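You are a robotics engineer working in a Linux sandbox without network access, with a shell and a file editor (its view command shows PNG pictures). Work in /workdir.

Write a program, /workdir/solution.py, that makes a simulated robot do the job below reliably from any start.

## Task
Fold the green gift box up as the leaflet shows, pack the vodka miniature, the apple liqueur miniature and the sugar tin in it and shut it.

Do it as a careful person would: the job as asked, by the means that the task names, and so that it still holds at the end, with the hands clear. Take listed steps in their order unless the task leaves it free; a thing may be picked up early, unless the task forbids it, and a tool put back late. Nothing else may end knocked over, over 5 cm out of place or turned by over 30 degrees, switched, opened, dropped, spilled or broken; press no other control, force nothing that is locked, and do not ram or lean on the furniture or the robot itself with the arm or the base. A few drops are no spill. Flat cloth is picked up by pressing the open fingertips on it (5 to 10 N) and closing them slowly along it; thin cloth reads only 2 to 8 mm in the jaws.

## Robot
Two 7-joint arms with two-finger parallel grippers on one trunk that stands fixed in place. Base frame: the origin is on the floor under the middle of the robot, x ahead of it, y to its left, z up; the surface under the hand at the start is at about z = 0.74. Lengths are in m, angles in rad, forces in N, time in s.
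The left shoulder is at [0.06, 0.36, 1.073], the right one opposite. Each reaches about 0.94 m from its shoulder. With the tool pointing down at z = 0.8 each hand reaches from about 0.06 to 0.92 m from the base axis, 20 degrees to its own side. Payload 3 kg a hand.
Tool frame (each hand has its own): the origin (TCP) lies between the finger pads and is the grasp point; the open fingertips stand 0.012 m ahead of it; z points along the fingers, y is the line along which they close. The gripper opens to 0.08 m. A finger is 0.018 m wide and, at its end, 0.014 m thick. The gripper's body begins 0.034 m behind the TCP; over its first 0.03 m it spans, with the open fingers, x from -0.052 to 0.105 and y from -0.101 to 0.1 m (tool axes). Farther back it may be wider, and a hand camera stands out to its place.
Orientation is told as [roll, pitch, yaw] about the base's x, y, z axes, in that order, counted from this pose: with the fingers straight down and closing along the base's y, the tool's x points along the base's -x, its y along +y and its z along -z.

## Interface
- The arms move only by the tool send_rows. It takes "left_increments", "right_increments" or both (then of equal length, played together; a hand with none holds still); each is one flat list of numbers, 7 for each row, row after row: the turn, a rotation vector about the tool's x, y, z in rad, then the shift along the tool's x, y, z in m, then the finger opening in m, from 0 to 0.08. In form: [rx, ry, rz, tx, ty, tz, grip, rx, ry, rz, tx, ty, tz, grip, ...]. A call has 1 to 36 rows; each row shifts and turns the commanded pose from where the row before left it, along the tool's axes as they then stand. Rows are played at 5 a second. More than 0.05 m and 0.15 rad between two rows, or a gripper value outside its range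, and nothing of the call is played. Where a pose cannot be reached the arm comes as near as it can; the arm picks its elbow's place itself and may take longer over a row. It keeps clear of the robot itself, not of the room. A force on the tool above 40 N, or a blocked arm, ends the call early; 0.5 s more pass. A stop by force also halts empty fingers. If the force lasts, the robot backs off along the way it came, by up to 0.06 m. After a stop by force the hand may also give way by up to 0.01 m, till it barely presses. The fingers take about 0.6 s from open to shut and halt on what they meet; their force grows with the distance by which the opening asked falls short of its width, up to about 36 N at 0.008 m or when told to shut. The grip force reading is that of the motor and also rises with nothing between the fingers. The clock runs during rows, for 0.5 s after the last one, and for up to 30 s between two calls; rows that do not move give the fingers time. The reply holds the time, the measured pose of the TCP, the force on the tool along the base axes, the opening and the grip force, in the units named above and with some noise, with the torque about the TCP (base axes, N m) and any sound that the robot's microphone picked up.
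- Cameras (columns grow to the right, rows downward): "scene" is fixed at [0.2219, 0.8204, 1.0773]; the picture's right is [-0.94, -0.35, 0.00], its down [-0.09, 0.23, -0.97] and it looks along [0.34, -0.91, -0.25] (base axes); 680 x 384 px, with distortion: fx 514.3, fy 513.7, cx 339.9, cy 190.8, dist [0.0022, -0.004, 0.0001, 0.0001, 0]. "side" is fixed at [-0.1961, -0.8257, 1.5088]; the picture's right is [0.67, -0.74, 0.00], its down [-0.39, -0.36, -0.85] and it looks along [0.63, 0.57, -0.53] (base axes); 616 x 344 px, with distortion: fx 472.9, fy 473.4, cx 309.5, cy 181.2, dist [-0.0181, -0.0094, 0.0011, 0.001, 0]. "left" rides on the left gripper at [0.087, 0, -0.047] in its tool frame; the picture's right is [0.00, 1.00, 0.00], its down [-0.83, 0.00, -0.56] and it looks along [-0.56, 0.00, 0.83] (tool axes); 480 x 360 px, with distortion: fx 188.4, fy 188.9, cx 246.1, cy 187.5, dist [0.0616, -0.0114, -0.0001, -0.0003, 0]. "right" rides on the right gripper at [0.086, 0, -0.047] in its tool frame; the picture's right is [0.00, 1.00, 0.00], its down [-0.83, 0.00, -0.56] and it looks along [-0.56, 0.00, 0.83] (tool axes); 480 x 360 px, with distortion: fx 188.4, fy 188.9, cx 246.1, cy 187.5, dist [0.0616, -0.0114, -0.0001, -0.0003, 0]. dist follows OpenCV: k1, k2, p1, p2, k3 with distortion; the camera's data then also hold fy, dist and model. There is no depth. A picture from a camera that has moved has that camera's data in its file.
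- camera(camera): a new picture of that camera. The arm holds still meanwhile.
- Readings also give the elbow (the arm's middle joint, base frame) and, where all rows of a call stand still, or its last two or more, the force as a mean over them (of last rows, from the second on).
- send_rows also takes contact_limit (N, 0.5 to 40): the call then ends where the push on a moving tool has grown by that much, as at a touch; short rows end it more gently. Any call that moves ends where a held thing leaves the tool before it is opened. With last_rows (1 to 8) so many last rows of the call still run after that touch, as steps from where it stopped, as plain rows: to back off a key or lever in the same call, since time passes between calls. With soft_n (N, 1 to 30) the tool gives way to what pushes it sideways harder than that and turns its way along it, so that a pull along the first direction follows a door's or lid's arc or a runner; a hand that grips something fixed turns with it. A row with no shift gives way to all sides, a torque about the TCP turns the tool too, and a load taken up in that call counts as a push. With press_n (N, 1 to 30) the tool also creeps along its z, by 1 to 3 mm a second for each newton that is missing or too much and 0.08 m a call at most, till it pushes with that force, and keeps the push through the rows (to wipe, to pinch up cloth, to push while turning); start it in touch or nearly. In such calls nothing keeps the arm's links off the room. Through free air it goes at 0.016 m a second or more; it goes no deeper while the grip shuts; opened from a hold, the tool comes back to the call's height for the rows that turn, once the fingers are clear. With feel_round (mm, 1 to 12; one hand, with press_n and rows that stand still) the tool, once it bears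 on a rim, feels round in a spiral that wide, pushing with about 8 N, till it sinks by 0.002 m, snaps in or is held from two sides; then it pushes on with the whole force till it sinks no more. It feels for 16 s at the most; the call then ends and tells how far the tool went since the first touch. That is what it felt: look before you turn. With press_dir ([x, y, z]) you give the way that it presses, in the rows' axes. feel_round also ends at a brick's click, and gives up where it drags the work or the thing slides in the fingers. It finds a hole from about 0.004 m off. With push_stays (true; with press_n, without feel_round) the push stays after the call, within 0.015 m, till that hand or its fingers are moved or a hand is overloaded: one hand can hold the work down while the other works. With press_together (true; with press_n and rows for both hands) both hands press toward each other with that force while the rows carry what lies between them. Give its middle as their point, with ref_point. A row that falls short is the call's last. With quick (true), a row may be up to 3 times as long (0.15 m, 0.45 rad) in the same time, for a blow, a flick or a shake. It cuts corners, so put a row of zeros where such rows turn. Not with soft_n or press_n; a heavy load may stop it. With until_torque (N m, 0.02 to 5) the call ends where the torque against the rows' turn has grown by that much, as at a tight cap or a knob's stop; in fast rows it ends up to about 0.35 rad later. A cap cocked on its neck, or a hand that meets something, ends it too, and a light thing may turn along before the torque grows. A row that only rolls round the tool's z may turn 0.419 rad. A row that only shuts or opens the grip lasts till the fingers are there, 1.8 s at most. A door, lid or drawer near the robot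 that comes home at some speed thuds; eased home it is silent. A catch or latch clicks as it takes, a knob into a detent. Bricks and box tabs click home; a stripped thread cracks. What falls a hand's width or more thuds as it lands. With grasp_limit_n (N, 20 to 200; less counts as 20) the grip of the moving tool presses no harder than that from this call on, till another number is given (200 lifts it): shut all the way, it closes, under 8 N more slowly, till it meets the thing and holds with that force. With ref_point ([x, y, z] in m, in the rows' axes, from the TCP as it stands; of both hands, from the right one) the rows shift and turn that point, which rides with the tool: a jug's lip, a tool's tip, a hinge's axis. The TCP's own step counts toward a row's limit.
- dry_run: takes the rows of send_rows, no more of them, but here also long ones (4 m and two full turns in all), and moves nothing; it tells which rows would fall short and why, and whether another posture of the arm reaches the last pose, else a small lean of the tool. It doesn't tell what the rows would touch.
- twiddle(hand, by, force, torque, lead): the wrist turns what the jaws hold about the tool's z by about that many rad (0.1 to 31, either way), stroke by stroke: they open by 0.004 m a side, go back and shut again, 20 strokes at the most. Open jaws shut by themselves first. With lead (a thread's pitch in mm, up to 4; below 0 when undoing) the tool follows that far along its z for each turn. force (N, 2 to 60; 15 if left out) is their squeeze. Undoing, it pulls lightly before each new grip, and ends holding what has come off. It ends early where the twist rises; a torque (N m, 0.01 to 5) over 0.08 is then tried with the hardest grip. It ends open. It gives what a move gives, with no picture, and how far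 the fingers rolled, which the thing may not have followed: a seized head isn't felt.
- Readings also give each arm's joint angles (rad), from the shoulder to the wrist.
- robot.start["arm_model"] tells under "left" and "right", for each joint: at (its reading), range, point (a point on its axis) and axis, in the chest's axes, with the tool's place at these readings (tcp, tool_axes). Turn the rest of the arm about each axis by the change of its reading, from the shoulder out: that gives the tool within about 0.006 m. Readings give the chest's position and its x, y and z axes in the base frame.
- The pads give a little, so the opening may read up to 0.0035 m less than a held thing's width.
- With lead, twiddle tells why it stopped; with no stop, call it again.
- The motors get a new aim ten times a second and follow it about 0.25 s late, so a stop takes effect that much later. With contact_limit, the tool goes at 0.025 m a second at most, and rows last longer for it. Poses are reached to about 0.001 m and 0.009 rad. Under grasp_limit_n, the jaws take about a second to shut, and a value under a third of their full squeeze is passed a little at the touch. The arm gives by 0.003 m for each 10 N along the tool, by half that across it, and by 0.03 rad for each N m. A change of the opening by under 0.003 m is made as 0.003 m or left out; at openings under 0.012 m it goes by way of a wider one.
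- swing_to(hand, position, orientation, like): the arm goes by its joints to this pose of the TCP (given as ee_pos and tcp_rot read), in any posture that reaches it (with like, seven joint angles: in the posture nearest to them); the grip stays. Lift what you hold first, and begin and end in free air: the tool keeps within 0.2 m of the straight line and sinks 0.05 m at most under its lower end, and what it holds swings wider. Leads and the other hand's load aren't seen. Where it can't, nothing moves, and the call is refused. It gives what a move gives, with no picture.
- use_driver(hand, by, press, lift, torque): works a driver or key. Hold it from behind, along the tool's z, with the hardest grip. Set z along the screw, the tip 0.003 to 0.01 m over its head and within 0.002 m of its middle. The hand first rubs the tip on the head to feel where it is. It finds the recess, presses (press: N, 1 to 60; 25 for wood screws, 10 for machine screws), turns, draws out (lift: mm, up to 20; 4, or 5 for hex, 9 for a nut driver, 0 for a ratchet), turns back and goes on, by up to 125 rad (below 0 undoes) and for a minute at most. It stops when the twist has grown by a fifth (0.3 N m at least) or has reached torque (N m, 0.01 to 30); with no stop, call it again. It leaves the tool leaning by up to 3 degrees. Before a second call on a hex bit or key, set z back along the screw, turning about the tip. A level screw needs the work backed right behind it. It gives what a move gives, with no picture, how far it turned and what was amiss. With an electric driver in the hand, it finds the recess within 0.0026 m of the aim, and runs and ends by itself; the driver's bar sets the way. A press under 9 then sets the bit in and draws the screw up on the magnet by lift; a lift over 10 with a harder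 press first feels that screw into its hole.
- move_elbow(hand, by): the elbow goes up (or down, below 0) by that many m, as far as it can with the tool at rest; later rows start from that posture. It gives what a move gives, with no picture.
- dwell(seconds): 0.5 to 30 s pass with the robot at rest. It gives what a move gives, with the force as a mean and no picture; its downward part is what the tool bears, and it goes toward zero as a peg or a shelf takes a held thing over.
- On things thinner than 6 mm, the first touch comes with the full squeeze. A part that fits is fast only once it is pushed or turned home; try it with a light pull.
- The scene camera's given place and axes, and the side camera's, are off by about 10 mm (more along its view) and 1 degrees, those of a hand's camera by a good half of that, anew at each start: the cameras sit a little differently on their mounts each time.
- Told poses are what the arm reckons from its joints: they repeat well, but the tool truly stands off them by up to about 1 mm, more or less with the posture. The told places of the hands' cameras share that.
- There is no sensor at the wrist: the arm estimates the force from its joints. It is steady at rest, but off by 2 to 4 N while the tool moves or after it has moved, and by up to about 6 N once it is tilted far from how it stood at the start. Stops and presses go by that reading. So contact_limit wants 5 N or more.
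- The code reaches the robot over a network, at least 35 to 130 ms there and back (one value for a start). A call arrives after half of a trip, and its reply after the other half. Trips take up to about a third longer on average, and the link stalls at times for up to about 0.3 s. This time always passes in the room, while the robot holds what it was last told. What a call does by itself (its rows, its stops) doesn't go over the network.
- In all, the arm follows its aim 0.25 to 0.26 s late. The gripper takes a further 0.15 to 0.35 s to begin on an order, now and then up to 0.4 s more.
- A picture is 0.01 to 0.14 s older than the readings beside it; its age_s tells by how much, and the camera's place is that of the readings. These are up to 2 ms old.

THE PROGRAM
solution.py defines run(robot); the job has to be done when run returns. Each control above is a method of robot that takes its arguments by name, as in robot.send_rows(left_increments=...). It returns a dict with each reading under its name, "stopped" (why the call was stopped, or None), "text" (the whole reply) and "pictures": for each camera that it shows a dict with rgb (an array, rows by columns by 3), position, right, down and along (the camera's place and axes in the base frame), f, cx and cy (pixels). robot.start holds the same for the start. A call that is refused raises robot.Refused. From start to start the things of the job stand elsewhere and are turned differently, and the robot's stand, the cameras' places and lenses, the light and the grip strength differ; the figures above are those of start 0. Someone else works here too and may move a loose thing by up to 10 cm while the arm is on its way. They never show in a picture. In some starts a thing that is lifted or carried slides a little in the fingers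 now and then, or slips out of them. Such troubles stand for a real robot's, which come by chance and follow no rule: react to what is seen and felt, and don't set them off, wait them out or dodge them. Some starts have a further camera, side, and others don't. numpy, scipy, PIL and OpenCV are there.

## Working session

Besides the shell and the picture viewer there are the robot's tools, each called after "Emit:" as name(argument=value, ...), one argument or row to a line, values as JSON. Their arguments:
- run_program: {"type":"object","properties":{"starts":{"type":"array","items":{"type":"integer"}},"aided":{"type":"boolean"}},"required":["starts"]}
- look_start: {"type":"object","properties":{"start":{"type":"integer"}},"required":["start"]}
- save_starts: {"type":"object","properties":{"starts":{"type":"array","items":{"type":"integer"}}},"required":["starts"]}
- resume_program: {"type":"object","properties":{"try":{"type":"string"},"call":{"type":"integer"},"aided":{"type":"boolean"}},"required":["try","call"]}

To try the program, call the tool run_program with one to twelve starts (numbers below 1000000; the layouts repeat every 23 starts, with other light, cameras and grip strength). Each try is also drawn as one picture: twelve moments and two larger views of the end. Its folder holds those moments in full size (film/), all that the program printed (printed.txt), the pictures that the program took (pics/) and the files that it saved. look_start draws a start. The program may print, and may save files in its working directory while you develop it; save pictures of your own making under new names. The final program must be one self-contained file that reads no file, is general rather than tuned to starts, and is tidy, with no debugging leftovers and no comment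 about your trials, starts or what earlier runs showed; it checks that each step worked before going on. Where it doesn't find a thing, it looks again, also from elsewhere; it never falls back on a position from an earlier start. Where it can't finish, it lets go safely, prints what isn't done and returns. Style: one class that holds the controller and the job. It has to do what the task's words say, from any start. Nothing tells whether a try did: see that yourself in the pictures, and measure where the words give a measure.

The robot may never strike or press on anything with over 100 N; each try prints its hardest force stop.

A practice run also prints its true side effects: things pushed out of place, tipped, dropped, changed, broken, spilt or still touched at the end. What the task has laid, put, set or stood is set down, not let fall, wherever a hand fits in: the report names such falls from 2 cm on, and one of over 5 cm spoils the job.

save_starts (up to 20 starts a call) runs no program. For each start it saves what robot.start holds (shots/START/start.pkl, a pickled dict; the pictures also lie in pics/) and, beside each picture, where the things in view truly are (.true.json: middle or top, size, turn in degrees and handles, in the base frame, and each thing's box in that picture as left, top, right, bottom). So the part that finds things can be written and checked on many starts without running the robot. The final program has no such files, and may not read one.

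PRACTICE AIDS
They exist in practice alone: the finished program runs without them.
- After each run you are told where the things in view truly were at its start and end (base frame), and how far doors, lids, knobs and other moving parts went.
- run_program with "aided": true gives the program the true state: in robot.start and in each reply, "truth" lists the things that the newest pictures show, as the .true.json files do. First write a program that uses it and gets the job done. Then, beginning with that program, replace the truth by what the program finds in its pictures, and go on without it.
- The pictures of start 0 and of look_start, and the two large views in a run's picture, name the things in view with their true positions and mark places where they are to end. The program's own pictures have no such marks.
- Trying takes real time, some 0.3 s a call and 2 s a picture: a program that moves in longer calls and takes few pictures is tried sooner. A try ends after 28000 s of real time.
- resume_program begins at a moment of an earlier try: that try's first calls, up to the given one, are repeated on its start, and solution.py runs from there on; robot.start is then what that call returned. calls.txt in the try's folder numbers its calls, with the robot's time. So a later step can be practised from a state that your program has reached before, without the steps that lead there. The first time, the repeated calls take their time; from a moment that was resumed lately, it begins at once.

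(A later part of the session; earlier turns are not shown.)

View /workdir/v/m.png

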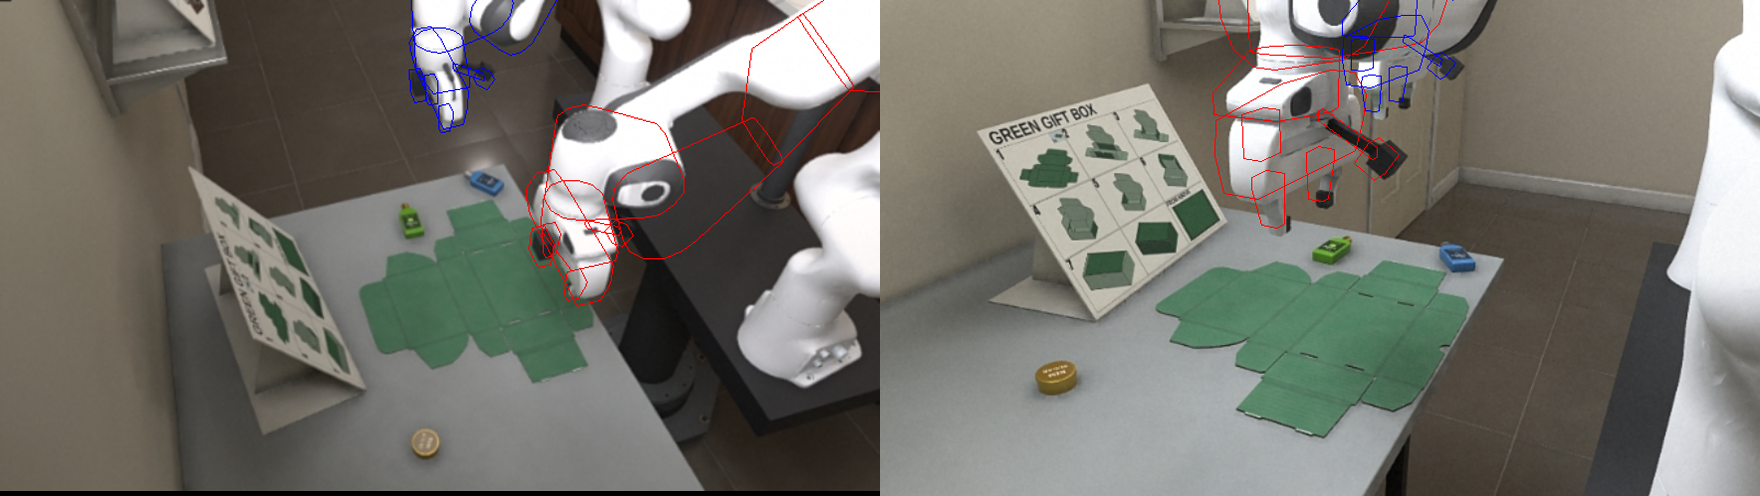

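```bash
cd /workdir && ls && cat dev/lib0.py
```

```text
__pycache__
dev
mk.sh
pics
runs
shots
solution.py
start0
v
import time, pickle
import numpy as np
import cv2
from scipy.spatial.transform import Rotation as Rot
np.set_printoptions(precision=4, suppress=True, linewidth=200)
R0 = np.diag([-1., 1., -1.])
HANDS = ('left', 'right')
def rot_of(rpy): return Rot.from_euler('xyz', rpy).as_matrix() @ R0
def rpy_of(R): return Rot.from_matrix(R @ R0).as_euler('xyz')
def pose(p, R=None):
    T = np.eye(4); T[:3, 3] = p
    if R is not None: T[:3, :3] = R
    return T
def rv(v): return Rot.from_rotvec(v).as_matrix()
def rx(a): return rv([np.radians(a), 0, 0])
def ry(a): return rv([0, np.radians(a), 0])
def rz(a): return rv([0, 0, np.radians(a)])
def logR(R): return Rot.from_matrix(R).as_rotvec()
def lerp(A, B, s):
    return pose(A[:3, 3] + s * (B[:3, 3] - A[:3, 3]), A[:3, :3] @ rv(s * logR(A[:3, :3].T @ B[:3, :3])))
def shifted(T, d):
    T = T.copy(); T[:3, 3] += d; return T

class Ctl:
    def __init__(s, robot):
        s.r = robot; s.last = robot.start; s.truth = {}; s.n = 0
        s.cmd = {h: s.meas(h) for h in HANDS}
        s.grip = {h: min(0.08, max(0., s.last[h + '_grip_width'])) for h in HANDS}
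        for h in HANDS:
            if s.grip[h] < 0.002: s.grip[h] = 0.
        s.note(robot.start); s.t0 = time.time(); s.n = 0
    def note(s, rep):
        s.last = {**s.last, **rep}
        t = rep.get('truth')
        if t:
            if isinstance(t, dict): t = t.get('things', t)
            for x in t: s.truth[x['name'].replace('green gift box ', '')] = dict(x, at=s.n)
    def meas(s, h): return pose(s.last[h + '_ee_pos'], rot_of(s.last[h + '_tcp_rot']))
    def force(s, h): return np.array(s.last[h + '_ft_force'])
    def go(s, left=None, right=None, step=0.04, turn=0.13, lg=None, rg=None, say=True, **kw):
        way = {'left': left, 'right': right}; g = {'left': lg, 'right': rg}
        for h in HANDS:
            if g[h] is not None:
                s.grip[h] = g[h] if np.isscalar(g[h]) else g[h][-1]
                if way[h] is None: way[h] = [s.cmd[h]]
        way = {h: ([w] if isinstance(w, np.ndarray) else list(w)) for h, w in way.items() if w is not None}
        n = max(len(w) for w in way.values())
        for h in way: way[h] = [s.cmd[h]] + way[h] + [way[h][-1]] * (n - len(way[h]))
        seq = {h: [] for h in way}; gs = {h: [] for h in way}
        cost = np.zeros(n)
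        for i in range(n):
            for h, w in way.items():
                cost[i] = max(cost[i], np.linalg.norm(w[i + 1][:3, 3] - w[i][:3, 3]) / 0.045, np.linalg.norm(logR(w[i][:3, :3].T @ w[i + 1][:3, :3])) / 0.14)
        top = min(step / 0.045, 1.); acc = 0.22
        for i in range(n):
            done = 0.; before = cost[:i].sum(); after = cost[i + 1:].sum(); ss = []
            while True:
                left_ = cost[i] - done
                v = min(top, np.sqrt(2 * acc * (before + done)) + acc / 2 + .05, max(np.sqrt(2 * acc * (left_ + after)) - acc, 0.06))
                done += v; ss.append(done)
                if done >= cost[i] - 1e-9: break
            ss = np.array(ss) / ss[-1]
            for h, w in way.items():
                seq[h] += [lerp(w[i], w[i + 1], f) for f in ss]
                gs[h] += [s.grip[h] if g[h] is None or np.isscalar(g[h]) else g[h][min(i, len(g[h]) - 1)]] * len(ss)
        m = len(next(iter(seq.values())))
        for a in range(0, m, 36):
            args = {}
            for h in seq:
                rows = []; P = s.cmd[h]
                for T, gg in zip(seq[h][a:a + 36], gs[h][a:a + 36]):
                    rows += list(logR(P[:3, :3].T @ T[:3, :3])) + list(P[:3, :3].T @ (T[:3, 3] - P[:3, 3])) + [gg]
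                    P = T
                args[h + '_increments'] = [float(v) for v in rows]; s.cmd[h] = P
            t = time.time()
            s.note(s.r.send_rows(**args, **kw)); s.n += 1
            if say:
                msg = f"#{s.n} t={s.last['clock']} real={time.time()-t:.1f} rows={len(rows)//7}"
                for h in seq:
                    M = s.meas(h); msg += f" | {h[0]} err={np.round((M[:3,3]-s.cmd[h][:3,3])*1e3,1)} a={np.degrees(np.linalg.norm(logR(M[:3,:3].T@s.cmd[h][:3,:3]))):.1f} F={s.force(h)} w={s.last[h+'_grip_width']}"
                print(msg, (s.last['stopped'] or '')[:60])
            if s.last['stopped'] and 'passed' in s.last['stopped']:
                print(s.last['stopped']); s.angles('STOP'); raise SystemExit('force')
            for h in seq:
                if not s.last['stopped'] and 'press_n' not in kw and np.linalg.norm(s.meas(h)[:3,3]-s.cmd[h][:3,3])>0.02:
                    print(s.last['text']); raise SystemExit('short')
            if s.last['stopped'] or 'press_n' in kw or 'soft_n' in kw:
                for h in seq: s.cmd[h] = s.meas(h)
                if s.last['stopped']: return s.last
        return s.last
    def pic(s, cam):
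        s.note(s.r.camera(camera=cam)); s.n += 1
        return s.last['pictures'][cam]
    def angles(s, tag='', cams=('scene',)):
        t0 = s.n
        for c in cams: s.pic(c)
        b = s.truth['green gift box']
        print(tag, 't=%.1f' % s.last['clock'], b['centre'], b['yaw'], b['tilt'], {k: v['now'] for k, v in s.truth.items() if 'now' in v and v['at'] >= t0 and abs(v['now']) > 0.5})
    def boxframe(s):
        b = s.truth['green gift box']; c = np.array(b['centre']); yaw = b['yaw']
        num = []
        for k, off in (('tuck flap', 90), ('lid', 90), ('back wall', 90), ('left inner wall', 180), ('right inner wall', 0), ('left wall top', 180), ('right wall top', 0)):
            if k in s.truth and 'pivot' in s.truth[k]:
                v = np.array(s.truth[k]['pivot']) - c
                d = (np.degrees(np.arctan2(v[1], v[0])) - off - yaw + 180) % 360 - 180
                if abs(d) < 1 and np.linalg.norm(v) > 0.1: num.append(d)
        if num: yaw += np.mean(num)
        return pose([c[0], c[1], 0.74], rz(yaw))
```

```bash
cd /workdir && cat dev/geo.py && cat dev/tools.py && cat /tmp/t.py
```

```text
"""Offline geometry: Panda FK/IK, convex hulls of arm, hand and box, distances."""
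import numpy as np, itertools, cv2
from scipy.optimize import nnls
from scipy.spatial import ConvexHull
from scipy.spatial.transform import Rotation as Rot
import sys; sys.path.insert(0, '/workdir/dev')
from lib0 import pose, rx, ry, rz, R0, logR, lerp, shifted, rot_of
DH = [(0, .333, 0), (0, 0, -90), (0, .316, 90), (.0825, 0, 90), (-.0825, .384, -90), (0, 0, 90), (.088, 0, 90)]
LO = np.array([-2.862, -1.728, -2.862, 0.105, -2.862, -0.576, -3.648]); HI = np.array([2.862, 1.728, 2.862, 3.037, 2.862, 3.124, 2.077])
def std(h, r):
    s = 1 if h == 'right' else -1
    return np.array([s * r[0], r[1], s * r[2], -r[3], s * r[4], np.pi - r[5], s * r[6] + np.pi / 4])
_RX = {a: rx(a) for a in (0, 90, -90)}
def frames(h, r):
    T = pose([0.06, 0.36 if h == 'left' else -0.36, 0.74]); out = []
    for (a, d, al), q in zip(DH, std(h, r)):
        c, s = np.cos(q), np.sin(q)
        T = T @ pose(np.array([a, 0, 0]) + _RX[al] @ [0, 0, d], _RX[al] @ np.array([[c, -s, 0], [s, c, 0], [0, 0, 1]])); out.append(T)
    out.append(T @ TOOL)
    return out
TOOL = pose([0, 0, 0.207], rz(135))
def jac(h, F):
    s = 1 if h == 'right' else -1
    sg = [s, 1, s, -1, s, -1, s]
    z = np.array([F[i][:3, 2] * sg[i] for i in range(7)]); p = np.array([F[i][:3, 3] for i in range(7)])
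    return np.vstack([np.cross(z, F[7][:3, 3] - p).T, z.T])
HOME = np.array([0.15, 0.0, 0.1, 2.2, 0, 0.9, 0.25])
def ik(h, T, r=None, n=30):
    r = HOME.copy() if r is None else np.array(r, float)
    for _ in range(n):
        F = frames(h, r); e = np.r_[T[:3, 3] - F[7][:3, 3], logR(T[:3, :3] @ F[7][:3, :3].T)]
        if np.abs(e).max() < 1e-4: break
        J = jac(h, F); free = np.ones(7)
        for _k in range(3):
            Jf = J * free; d = Jf.T @ np.linalg.solve(Jf @ Jf.T + 1e-4 * np.eye(6), e)
            d *= min(1, 0.3 / np.abs(d).max()); bad = ((r + d < LO) | (r + d > HI)) & (free > 0)
            if not bad.any(): break
            free[bad] = 0
        r = np.clip(r + d, LO, HI)
    return r, float(np.linalg.norm(e[:3]) + 0.1 * np.linalg.norm(e[3:]))
def track(h, T, r=None):
    r = HOME.copy() if r is None else r; A = frames(h, r)[7]
    k = int(max(np.linalg.norm(T[:3, 3] - A[:3, 3]) / .04, np.linalg.norm(logR(A[:3, :3].T @ T[:3, :3])) / .15)) + 1
    for i in range(k): r, e = ik(h, lerp(A, T, (i + 1) / k), r)
    return r, e
def box8(x, y, z): return np.array(list(itertools.product(x, y, z)), float)
def cyl(c, ax, r, a, b, n=12):
    t = np.arange(n) * 2 * np.pi / n; u = np.eye(3)[(ax + 1) % 3]; v = np.eye(3)[(ax + 2) % 3]
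    return np.vstack([np.array(c) + np.eye(3)[ax] * s + r * (np.cos(t)[:, None] * u + np.sin(t)[:, None] * v) for s in (a, b)])
def hand_parts(w):
    w = w * 500; P = {}
    for s, nm in ((1, 'f+'), (-1, 'f-')):
        P[nm] = np.vstack([box8([-9, 9], [s * w, s * (w + 14)], [12, -8]), box8([-10.5, 10.5], [s * w, s * (w + 26)], [-30, -42])])
    P['body'] = np.vstack([box8([-19, 19], [-101, 100], [-34]), box8([-27, 27], [-104, 100], [-70]), box8([-31.6, 31.6], [-100, 90], [-100]), box8([-15, 15], [-104, 0], [-122])])
    P['bbox'] = box8([-52, -31], [-20, 20], [-90, -44])
    P['cam'] = box8([-13, 13], [-13, 13], [-13, 13]) @ ry(-34).T + [92, 0, -58]
    P['stick'] = np.vstack([box8([30], [-5, 5], [-90, -100]), box8([90], [-5, 5], [-58, -68])])
    P['l7'] = np.vstack([cyl([0, 0, 0], 2, 44, -100, -155), box8([-34, 34], [88], [-105, -125])])
    return {k: v / 1e3 for k, v in P.items()}
LINK = {3: np.vstack([cyl([0, 0, 0], 2, 55, -50, 110), cyl([-82.5, 0, 0], 1, 55, 80, 124)]),
        4: [np.vstack([cyl([0, 0, 0], 2, 55, -265, -200), cyl([0, 70, 0], 2, 35, -160, -150)]), np.vstack([cyl([0, 75, 0], 2, 33, -160, -150), cyl([0, 0, 0], 1, 50, 42, 120)])],
        5: np.vstack([cyl([0, 0, 0], 2, 47, -44, 56), cyl([88, 0, 0], 1, 44, -51, 82)])}
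def tf(T, V): return V @ T[:3, :3].T + T[:3, 3]
def hand_at(T, w): return {k: tf(T, v) for k, v in hand_parts(w).items()}
def arm_parts(h, r, w):
    F = frames(h, r); P = hand_at(F[7], w)
    P['l4'] = tf(F[3], LINK[3] / 1e3); P['l5a'] = tf(F[4], LINK[4][0] / 1e3); P['l5b'] = tf(F[4], LINK[4][1] / 1e3); P['l6'] = tf(F[5], LINK[5] / 1e3)
    return P
def dist(A, B):
    c = A.mean(0); M = np.zeros((5, len(A) + len(B)))
    M[:3, :len(A)] = (A - c).T; M[:3, len(A):] = -(B - c).T; M[3, :len(A)] = 30; M[4, len(A):] = 30
    x, res = nnls(M, np.array([0, 0, 0, 30., 30.]), maxiter=2000)
    return res
def nearest(PA, PB, k=1, skip=()):
    out = []
    for a, A in PA.items():
        for b, B in PB.items():
            if (a, b) in skip: continue
            gap = np.linalg.norm(np.maximum(0, np.maximum(A.min(0) - B.max(0), B.min(0) - A.max(0))))
            out.append((gap, a, b))
    out.sort(); res = []
    for g, a, b in out:
        if len(res) >= k and g > sorted(res)[k - 1][0] / 1e3: break
        res.append((round(dist(PA[a], PB[b]) * 1e3, 1), a, b))
    return sorted(res)[:k]
def mirror(p): return [(-x, y) for x, y in p]
def rect(x0, x1, y0, y1): return [(x0, y0), (x1, y0), (x1, y1), (x0, y1)]
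# name: (parent, hinge point, hinge axis, outline)
PANELS = {'base': (None, None, None, rect(-103.4, 103.4, -61.6, 61.6)),
          'F': ('base', (0, -61.6), (-1, 0), rect(-100, 100, -124.3, -61.6)), 'B': ('base', (0, 61.6), (1, 0), rect(-100, 100, 61.6, 124.6)),
          'lid': ('B', (0, 124.6), (1, 0), rect(-92, 92, 124.6, 243.9)), 'tuck': ('lid', (0, 243.9), (1, 0), [(-90, 243.9), (90, 243.9), (90, 282), (84, 295), (72, 300), (-72, 300), (-84, 295), (-90, 282)])}
for s, n in ((1, 'r'), (-1, 'l')):
    m = (lambda p: p) if s > 0 else mirror
    ear = [(100, 65), (157.5, 66), (157.5, 107), (132, 121), (100, 122.5)]
    PANELS[n + 'be'] = ('B', (s * 100, 0), (0, -s), m(ear)); PANELS[n + 'fe'] = ('F', (s * 100, 0), (0, -s), m([(x, -y) for x, y in ear]))
    PANELS[n + 'o'] = ('base', (s * 103.4, 0), (0, -s), m(rect(103.4, 166.3, -63.5, 63.5)))
    PANELS[n + 't'] = (n + 'o', (s * 166.3, 0), (0, -s), m(rect(166.3, 173.1, -60, 60)))
    PANELS[n + 'i'] = (n + 't', (s * 173.1, 0), (0, -s), m([(173.1, -59.5), (234, -55.5), (234, 55.5), (173.1, 59.5)]))
    PANELS[n + 'w'] = ('lid', (s * 92, 0), (0, -s), m([(92, 126.5), (100, 127), (112, 133.3), (125.3, 146), (146.5, 178), (146.5, 222), (92, 240)]))
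def box_frames(B, ang):
    F = {}
    for n, (par, p, a, _) in PANELS.items():
        if par is None: F[n] = B; continue
        R = Rot.from_rotvec(np.array([a[0], a[1], 0.]) * np.radians(ang.get(n, 0))).as_matrix(); p = np.array([p[0], p[1], 1.5]) / 1e3
        F[n] = F[par] @ pose(p - R @ p, R)
    return F
def box_parts(B, ang):
    F = box_frames(B, ang)
    return {n: tf(F[n], np.array([(x, y, z) for x, y in PANELS[n][3] for z in (0, 3)]) / 1e3) for n in PANELS}
def draw(parts, cam, img, colour=None):
    """parts: list of (vertices, colour); cam: function points -> (u, v, depth)."""
    faces = []
    for V, col in parts:
        H = ConvexHull(V, qhull_options='QJ'); u, v, d = cam(V)
        for f, eq in zip(H.simplices, H.equations):
            faces.append((np.c_[u[f], v[f], d[f]], np.array(col) * (0.55 + 0.45 * abs(eq[:3] @ [0.3, 0.45, 0.84]))))
    Z = np.full(img.shape[:2], 1e9)
    for t, col in faces:
        x0, y0 = np.maximum(np.floor(t[:, :2].min(0)).astype(int), 0); x1, y1 = np.minimum(np.ceil(t[:, :2].max(0)).astype(int) + 1, img.shape[1::-1])
        M = np.c_[t[:, :2], np.ones(3)]
        if x1 <= x0 or y1 <= y0 or abs(np.linalg.det(M)) < 1e-3: continue
        X, Y = np.meshgrid(np.arange(x0, x1), np.arange(y0, y1)); b = np.stack([X, Y, np.ones_like(X)], -1) @ np.linalg.inv(M)
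        z = b @ t[:, 2]; m = (b >= -1e-6).all(-1) & (z < Z[y0:y1, x0:x1])
        Z[y0:y1, x0:x1][m] = z[m]; img[y0:y1, x0:x1][m] = col
    return img
def ortho(parts, centre, az, el, scale=1000, size=(420, 420)):
    f = -np.array([np.cos(np.radians(el)) * np.cos(np.radians(az)), np.cos(np.radians(el)) * np.sin(np.radians(az)), np.sin(np.radians(el))])
    r = np.array([-np.sin(np.radians(az)), np.cos(np.radians(az)), 0]); dn = np.cross(f, r)
    return draw(parts, lambda V: ((V - centre) @ r * scale + size[0] / 2, (V - centre) @ dn * scale + size[1] / 2, (V - centre) @ f), np.full((size[1], size[0], 3), 245, np.uint8))
import cv2,numpy as np,glob,sys
def project(p,P):
    d=np.asarray(P,float)-p['position']
    z=d@p['along']; x=d@p['right']/z; y=d@p['down']/z
    k1,k2,p1,p2,k3=p['dist']; r2=x*x+y*y; f=1+k1*r2+k2*r2*r2+k3*r2**3
    u=p['cx']+p['f']*(x*f+2*p1*x*y+p2*(r2+2*x*x)); v=p['cy']+p['fy']*(y*f+p1*(r2+2*y*y)+2*p2*x*y)
    bad=(z<=0.01)|(r2>3.5)
    return np.where(bad,-99,u),np.where(bad,-99,v)
def mont(files,out,cols=3,w=None,labels=True):
    ims=[cv2.imread(f) if isinstance(f,str) else f for f in files]
    w=w or 1800//cols
    ims=[cv2.resize(i,(w,int(i.shape[0]*w/i.shape[1])),interpolation=cv2.INTER_CUBIC) for i in ims]
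    h=max(i.shape[0] for i in ims)
    ims=[np.pad(i,((0,h-i.shape[0]),(0,0),(0,0))) for i in ims]
    if labels:
        for i,f in zip(ims,files):
            if isinstance(f,str): cv2.putText(i,f.split('/')[-1][:-4],(5,18),0,0.55,(0,0,255),2)
    while len(ims)%cols: ims.append(ims[0]*0)
    cv2.imwrite(out,np.vstack([np.hstack(ims[i:i+cols]) for i in range(0,len(ims),cols)]))
if __name__=='__main__':
    # usage: tools.py run glob cols [width] [from] [to]
    run=sorted(glob.glob('/workdir/runs/*'))[-1] if sys.argv[1]=='last' else glob.glob('/workdir/runs/'+sys.argv[1]+'*')[0]
    fs=sorted(sum([glob.glob(run+'/'+g) for g in sys.argv[2].split(',')],[]))
    a=int(sys.argv[5]) if len(sys.argv)>5 else 0; b=int(sys.argv[6]) if len(sys.argv)>6 else None
    print(run,len(fs))
    mont(fs[a:b],'/workdir/v/m.png',int(sys.argv[3]),int(sys.argv[4]) if len(sys.argv)>4 else None)
import sys; sys.path.insert(0,'/workdir/dev')
from geo import *; from tools import project; import pickle
ev=[([0.37,0.674,0.082,2.011,-0.115,0.463,-0.97],[0.691,0.403,0.138,2.354,-0.377,0.333,1.112],[0.5918,0.0977,0.7548],[0.3991,0.0318,0.8056]),
([0.3,0.675,0.176,2.019,-0.246,0.466,-0.967],[0.71,0.396,0.15,2.365,-0.44,0.346,1.314],[0.5797,0.0813,0.7552],[0.3827,0.0379,0.8054]),
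([0.368,0.862,0.215,1.651,-0.265,0.654,-1.148],[0.956,0.469,-0.093,2.354,0.14,0.321,1.037],[0.63,-0.0006,0.7552],[0.3942,0.015,0.7722]),
([0.155,0.684,0.222,2.011,-0.309,0.478,-1.309],[1.134,0.646,-0.103,1.984,0.129,0.515,1.285],[0.6055,0.1324,0.7554],[0.3717,0.1572,0.7757])]
for l,r,pl,pr in ev:
    L=frames('left',l)[7];R=frames('right',r)[7]
    print((L[:3,3]-pl)*1e3,(R[:3,3]-pr)*1e3,Rot.from_matrix(L[:3,:3]@R0).as_euler('xyz'),Rot.from_matrix(R[:3,:3]@R0).as_euler('xyz'))
    print(nearest(arm_parts('left',l,.08),arm_parts('right',r,0),3))
s=pickle.load(open('/workdir/shots/15/start.pkl','rb')); ims=[]
for cam in('side','scene'):
    p={k:(np.array(v) if isinstance(v,list) else v) for k,v in s['pictures'][cam].items()}
    im=cv2.resize(p['rgb'][...,::-1].copy(),None,fx=1.3,fy=1.3)
    for h in('left','right'):
        for k,V in arm_parts(h,s[h+'_joint angles'],.08).items():
            u,v=project(p,V); cv2.polylines(im,[cv2.convexHull(np.int32(np.c_[u,v]*1.3))],True,(0,0,255) if h=='left' else (255,0,0))
    ims.append(im)
from tools import mont; mont(ims,'/workdir/v/m.png',2,880)
```

View /workdir/start0/pics/000_side.png

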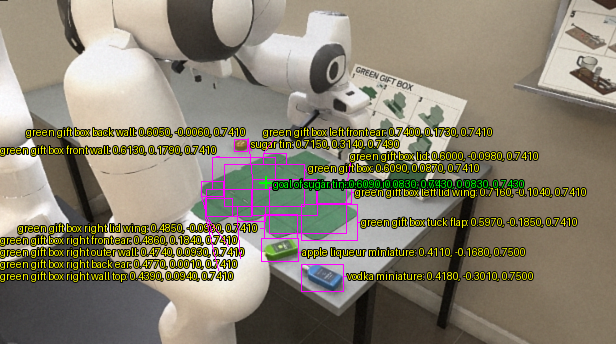

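```bash
cd /workdir && ls runs v shots/15/pics && cat dev/e10.py dev/e11.py && cat shots/15/pics/000_scene.true.json | head -c 3000
```

```text
runs:
003_start22
004_start22
005_start22
006_start22
007_start22
008_start22
009_start22
010_start22
011_start22
012_start22
013_start22
014_start22
015_start22
016_start13
017_start13
018_start13
019_start13
020_start13
021_start13
022_start13
023_start13
024_start13
025_start13
026_start15
027_start15
028_start15
029_start15
029_start18
029_start22
029_start6
029_start7

shots/15/pics:
000_left.json
000_left.png
000_left.true.json
000_right.json
000_right.png
000_right.true.json
000_scene.json
000_scene.png
000_scene.true.json
000_side.json
000_side.png
000_side.true.json

v:
leaf.png
m.png
mont0.png
mont1.png
s0_left.png
s0_right.png
s0_scene.png
s0_side.png
top.png
def run(robot):
    c = Ctl(robot); c.grip = {'left': 0.08, 'right': 0.}
    B = pose([0.491, 0.072, 0.74], rz(-86.6))
    RD = rz(90) @ R0
    def P(x, y, z, R, pt=(0, 0, 12)):
        return B @ pose(np.array([x, y, z]) / 1e3 - R @ (np.array(pt) / 1e3), R)
    def rep(tag):
        M = np.linalg.inv(B) @ c.meas('right')
        c.angles(f"{tag} tip={np.round((M[:3,3]+M[:3,2]*.012)*1e3,1)} w={c.last['right_grip_width']} g={c.last['right_gripper_force']} FR={np.round(B[:3,:3].T@c.force('right'),1)} FL={np.round(B[:3,:3].T@c.force('left'),1)}")
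    pt = (0, 15 + 14, 12); z0 = 1.0
    for pre in (3, 6):
        c.go(right=[P(245, 0, 30, RD, pt), P(240, 0, 4, RD, pt), P(238, 0, z0, RD, pt)], rg=0.03, say=0); rep('down')
        for x in (235, 234, 233, 234 - pre):
            c.go(right=P(x, 0, z0, RD, pt), step=0.002, say=0); rep(f'pre {x}')
        for a0, a1 in ((0, 2), (2, 5), (5, 10), (10, 20), (20, 30)):
            c.go(right=[P(103.4 + (130.6 - pre) * np.cos(t), 0, z0 + (130.6 - pre) * np.sin(t), RD, pt) for t in np.radians(np.linspace(a0, a1, 4)[1:])], step=0.004, say=0); rep(f'lift {a1}')
        c.go(right=shifted(c.cmd['right'], B[:3, :3] @ [0.03, 0, 0]), say=0); rep('off')
        if c.truth['right inner wall']['centre'][2] > 0.744: break
def run(robot):
    c = Ctl(robot)
    c.angles('a', ('scene', 'left', 'right')); B = c.boxframe()
    RD = rz(90) @ R0
    def P(x, y, z, R, pt=(0, 0, 12)):
        return B @ pose(np.array([x, y, z]) / 1e3 - R @ (np.array(pt) / 1e3), R)
    def rep(tag):
        M = np.linalg.inv(B) @ c.meas('right')
        c.angles(f"{tag} z={(M[2,3]+M[2,2]*.012)*1e3:.1f} FR={np.round(B[:3,:3].T@c.force('right'),1)}", ('right',))
    pt = (-9, 0, 12); X = 35
    c.go(left=[P(-200, 100, 200, R0)], lg=0.08, say=0)
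    c.go(left=[P(-20, 100, 100, R0), P(-20, 100, 6, R0)], right=[P(X, -135, 100, RD, pt), P(X, -130, 4, RD, pt)], rg=0.0, say=0)
    c.go(left=[c.cmd['left']] * 7, press_n=16, push_stays=True, say=0)
    print('card top', (c.meas('left')[2, 3] - 0.752) * 1e3)
    c.go(right=[P(X, -127, 1.0, RD, pt)], say=0)
    c.go(right=[P(X, -124.3 + 2.3, 1.0, RD, pt)], step=0.002, say=0); rep('pre')
    def arc(a):
        t = np.radians(a); pre = np.interp(a, [0, 30, 60], [2.3, 2.0, 1.0]); lag = np.interp(a, [0, 40, 80], [0.5, 1.5, 7])
        R = rx(np.interp(a, [50, 100], [0, 15])) @ RD
        return P(X, -61.6 - 62.7 * np.cos(t) - 1.5 * np.sin(t) + pre, 1.5 + 62.7 * np.sin(t) - 1.5 * np.cos(t) * min(1, a / 20) - lag, R, pt)
    for a0, a1 in ((0, 20), (20, 50), (50, 100)):
        c.go(right=[arc(a) for a in np.linspace(a0, a1, 7)[1:]], step=0.01, say=0); rep(f'{a1}')
    c.go(right=shifted(c.cmd['right'], B[:3, :3] @ [0, -0.07, 0]), say=0); rep('off')
{"time_s": 0.0, "things": [{"name": "green gift box", "centre": [0.491, 0.072, 0.741], "size": [0.206, 0.123, 0.003], "yaw": -87.0, "tilt": 0, "foot_top_z": [0.74, 0.743], "box": [315, 224, 422, 292]}, {"name": "vodka miniature", "centre": [0.456, -0.221, 0.75], "size": [0.042, 0.096, 0.02], "yaw": -141.0, "tilt": 0, "foot_top_z": [0.74, 0.76], "box": [432, 187, 460, 211]}, {"name": "green gift box inside", "top": [0.495, 0.072, 0.743], "size": [0.162, 0.096], "yaw": -87.0}, {"name": "apple liqueur miniature", "centre": [0.648, -0.145, 0.75], "size": [0.042, 0.096, 0.02], "yaw": 180.0, "tilt": 0, "foot_top_z": [0.74, 0.76], "box": [334, 183, 365, 205]}, {"name": "sugar tin", "centre": [0.75, 0.375, 0.749], "size": [0.047, 0.047, 0.019], "yaw": 60.0, "tilt": 0, "foot_top_z": [0.74, 0.759], "box": [120, 279, 152, 306]}, {"name": "green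 gift box left wall top", "centre": [0.481, 0.241, 0.741], "moves": "turns", "axis": [1.0, 0.06, 0.0], "pivot": [0.481, 0.238, 0.741], "now": 0.0, "shut_open": [90.0, 0.0], "box": [294, 292, 364, 316]}, {"name": "green gift box left inner wall", "centre": [0.478, 0.275, 0.741], "handles": [[0.477, 0.299, 0.741]], "moves": "turns", "axis": [1.0, 0.06, 0.0], "pivot": [0.48, 0.244, 0.741], "now": 0.0, "shut_open": [90.0, 0.0], "box": [275, 295, 363, 339]}, {"name": "green gift box left outer wall", "centre": [0.483, 0.206, 0.741], "moves": "turns", "axis": [1.0, 0.06, 0.0], "pivot": [0.485, 0.175, 0.741], "now": 0.0, "shut_open": [90.0, 0.0], "box": [294, 273, 382, 314]}, {"name": "green gift box left front ear", "centre": [0.392, 0.193, 0.741], "handles": [[0.394, 0.216, 0.741]], "moves": "turns", "axis": [1.0, 0.06, 0.0], "pivot": [0.391, 0.166, 0.741], "now": -0.0, "shut_open": [90.0, 0.0], "box": [372, 290, 419, 319]}, {"name": "green gift box left back ear", "centre": [0.575, 0.204, 0.741], "handles": [[0.569, 0.226, 0.741]], "moves": "turns", "axis": [1.0, 0.06, 0.0], "pivot": [0.578, 0.177, 0.741], "now": 0.0, "shut_open": [90.0, 0.0], "box": [274, 264, 313, 289]}, {"name": "green gift box right inner wall", "centre": [0.503, -0.132, 0.741], "handles": [[0.504, -0.155, 0.741]], "moves": "turns", "axis": [-1.0, -0.06, 0.0], "pivot": [0.501, -0.101, 0.741], "now": 0.0, "shut_open": [90.0, 0.0], "box": [378, 201, 437, 222]}, {"name": "green gift box right wall top", "centre": [0.501, -0.098, 0.741], "moves": "turns", "axis": [-1.0, -0.06, 0.0], "pivot": [0.501, -0.094, 0.741], "now": 0.0, "shut_open": [90.0, 0.0], "box": [376, 211, 431, 224]}, {"name": "green gift box right back ear", "centre": [0.59, -0.05, 0.741], "handles": [[0.587, -0.072, 0.741]], "moves": "turns",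 "axis": [-1.0, -0.06, 0.0], "pivot": [0.59, -0.022, 0.741], "now": 0.0, "shut_open": [90.0, 0.0], "box": [336, 209, 372, 225]}, {"name": "green gift box right outer wall", "centre": [0.499, -0.063, 0.741], "moves": "turns", "axis": [-1.0, -0.06, 0.0], "pivot": [0.497, -0.031, 0.741], "now": 0.0, "shut_open": [90.0, 0.0], "box": [363, 212, 432, 238]}, 
```

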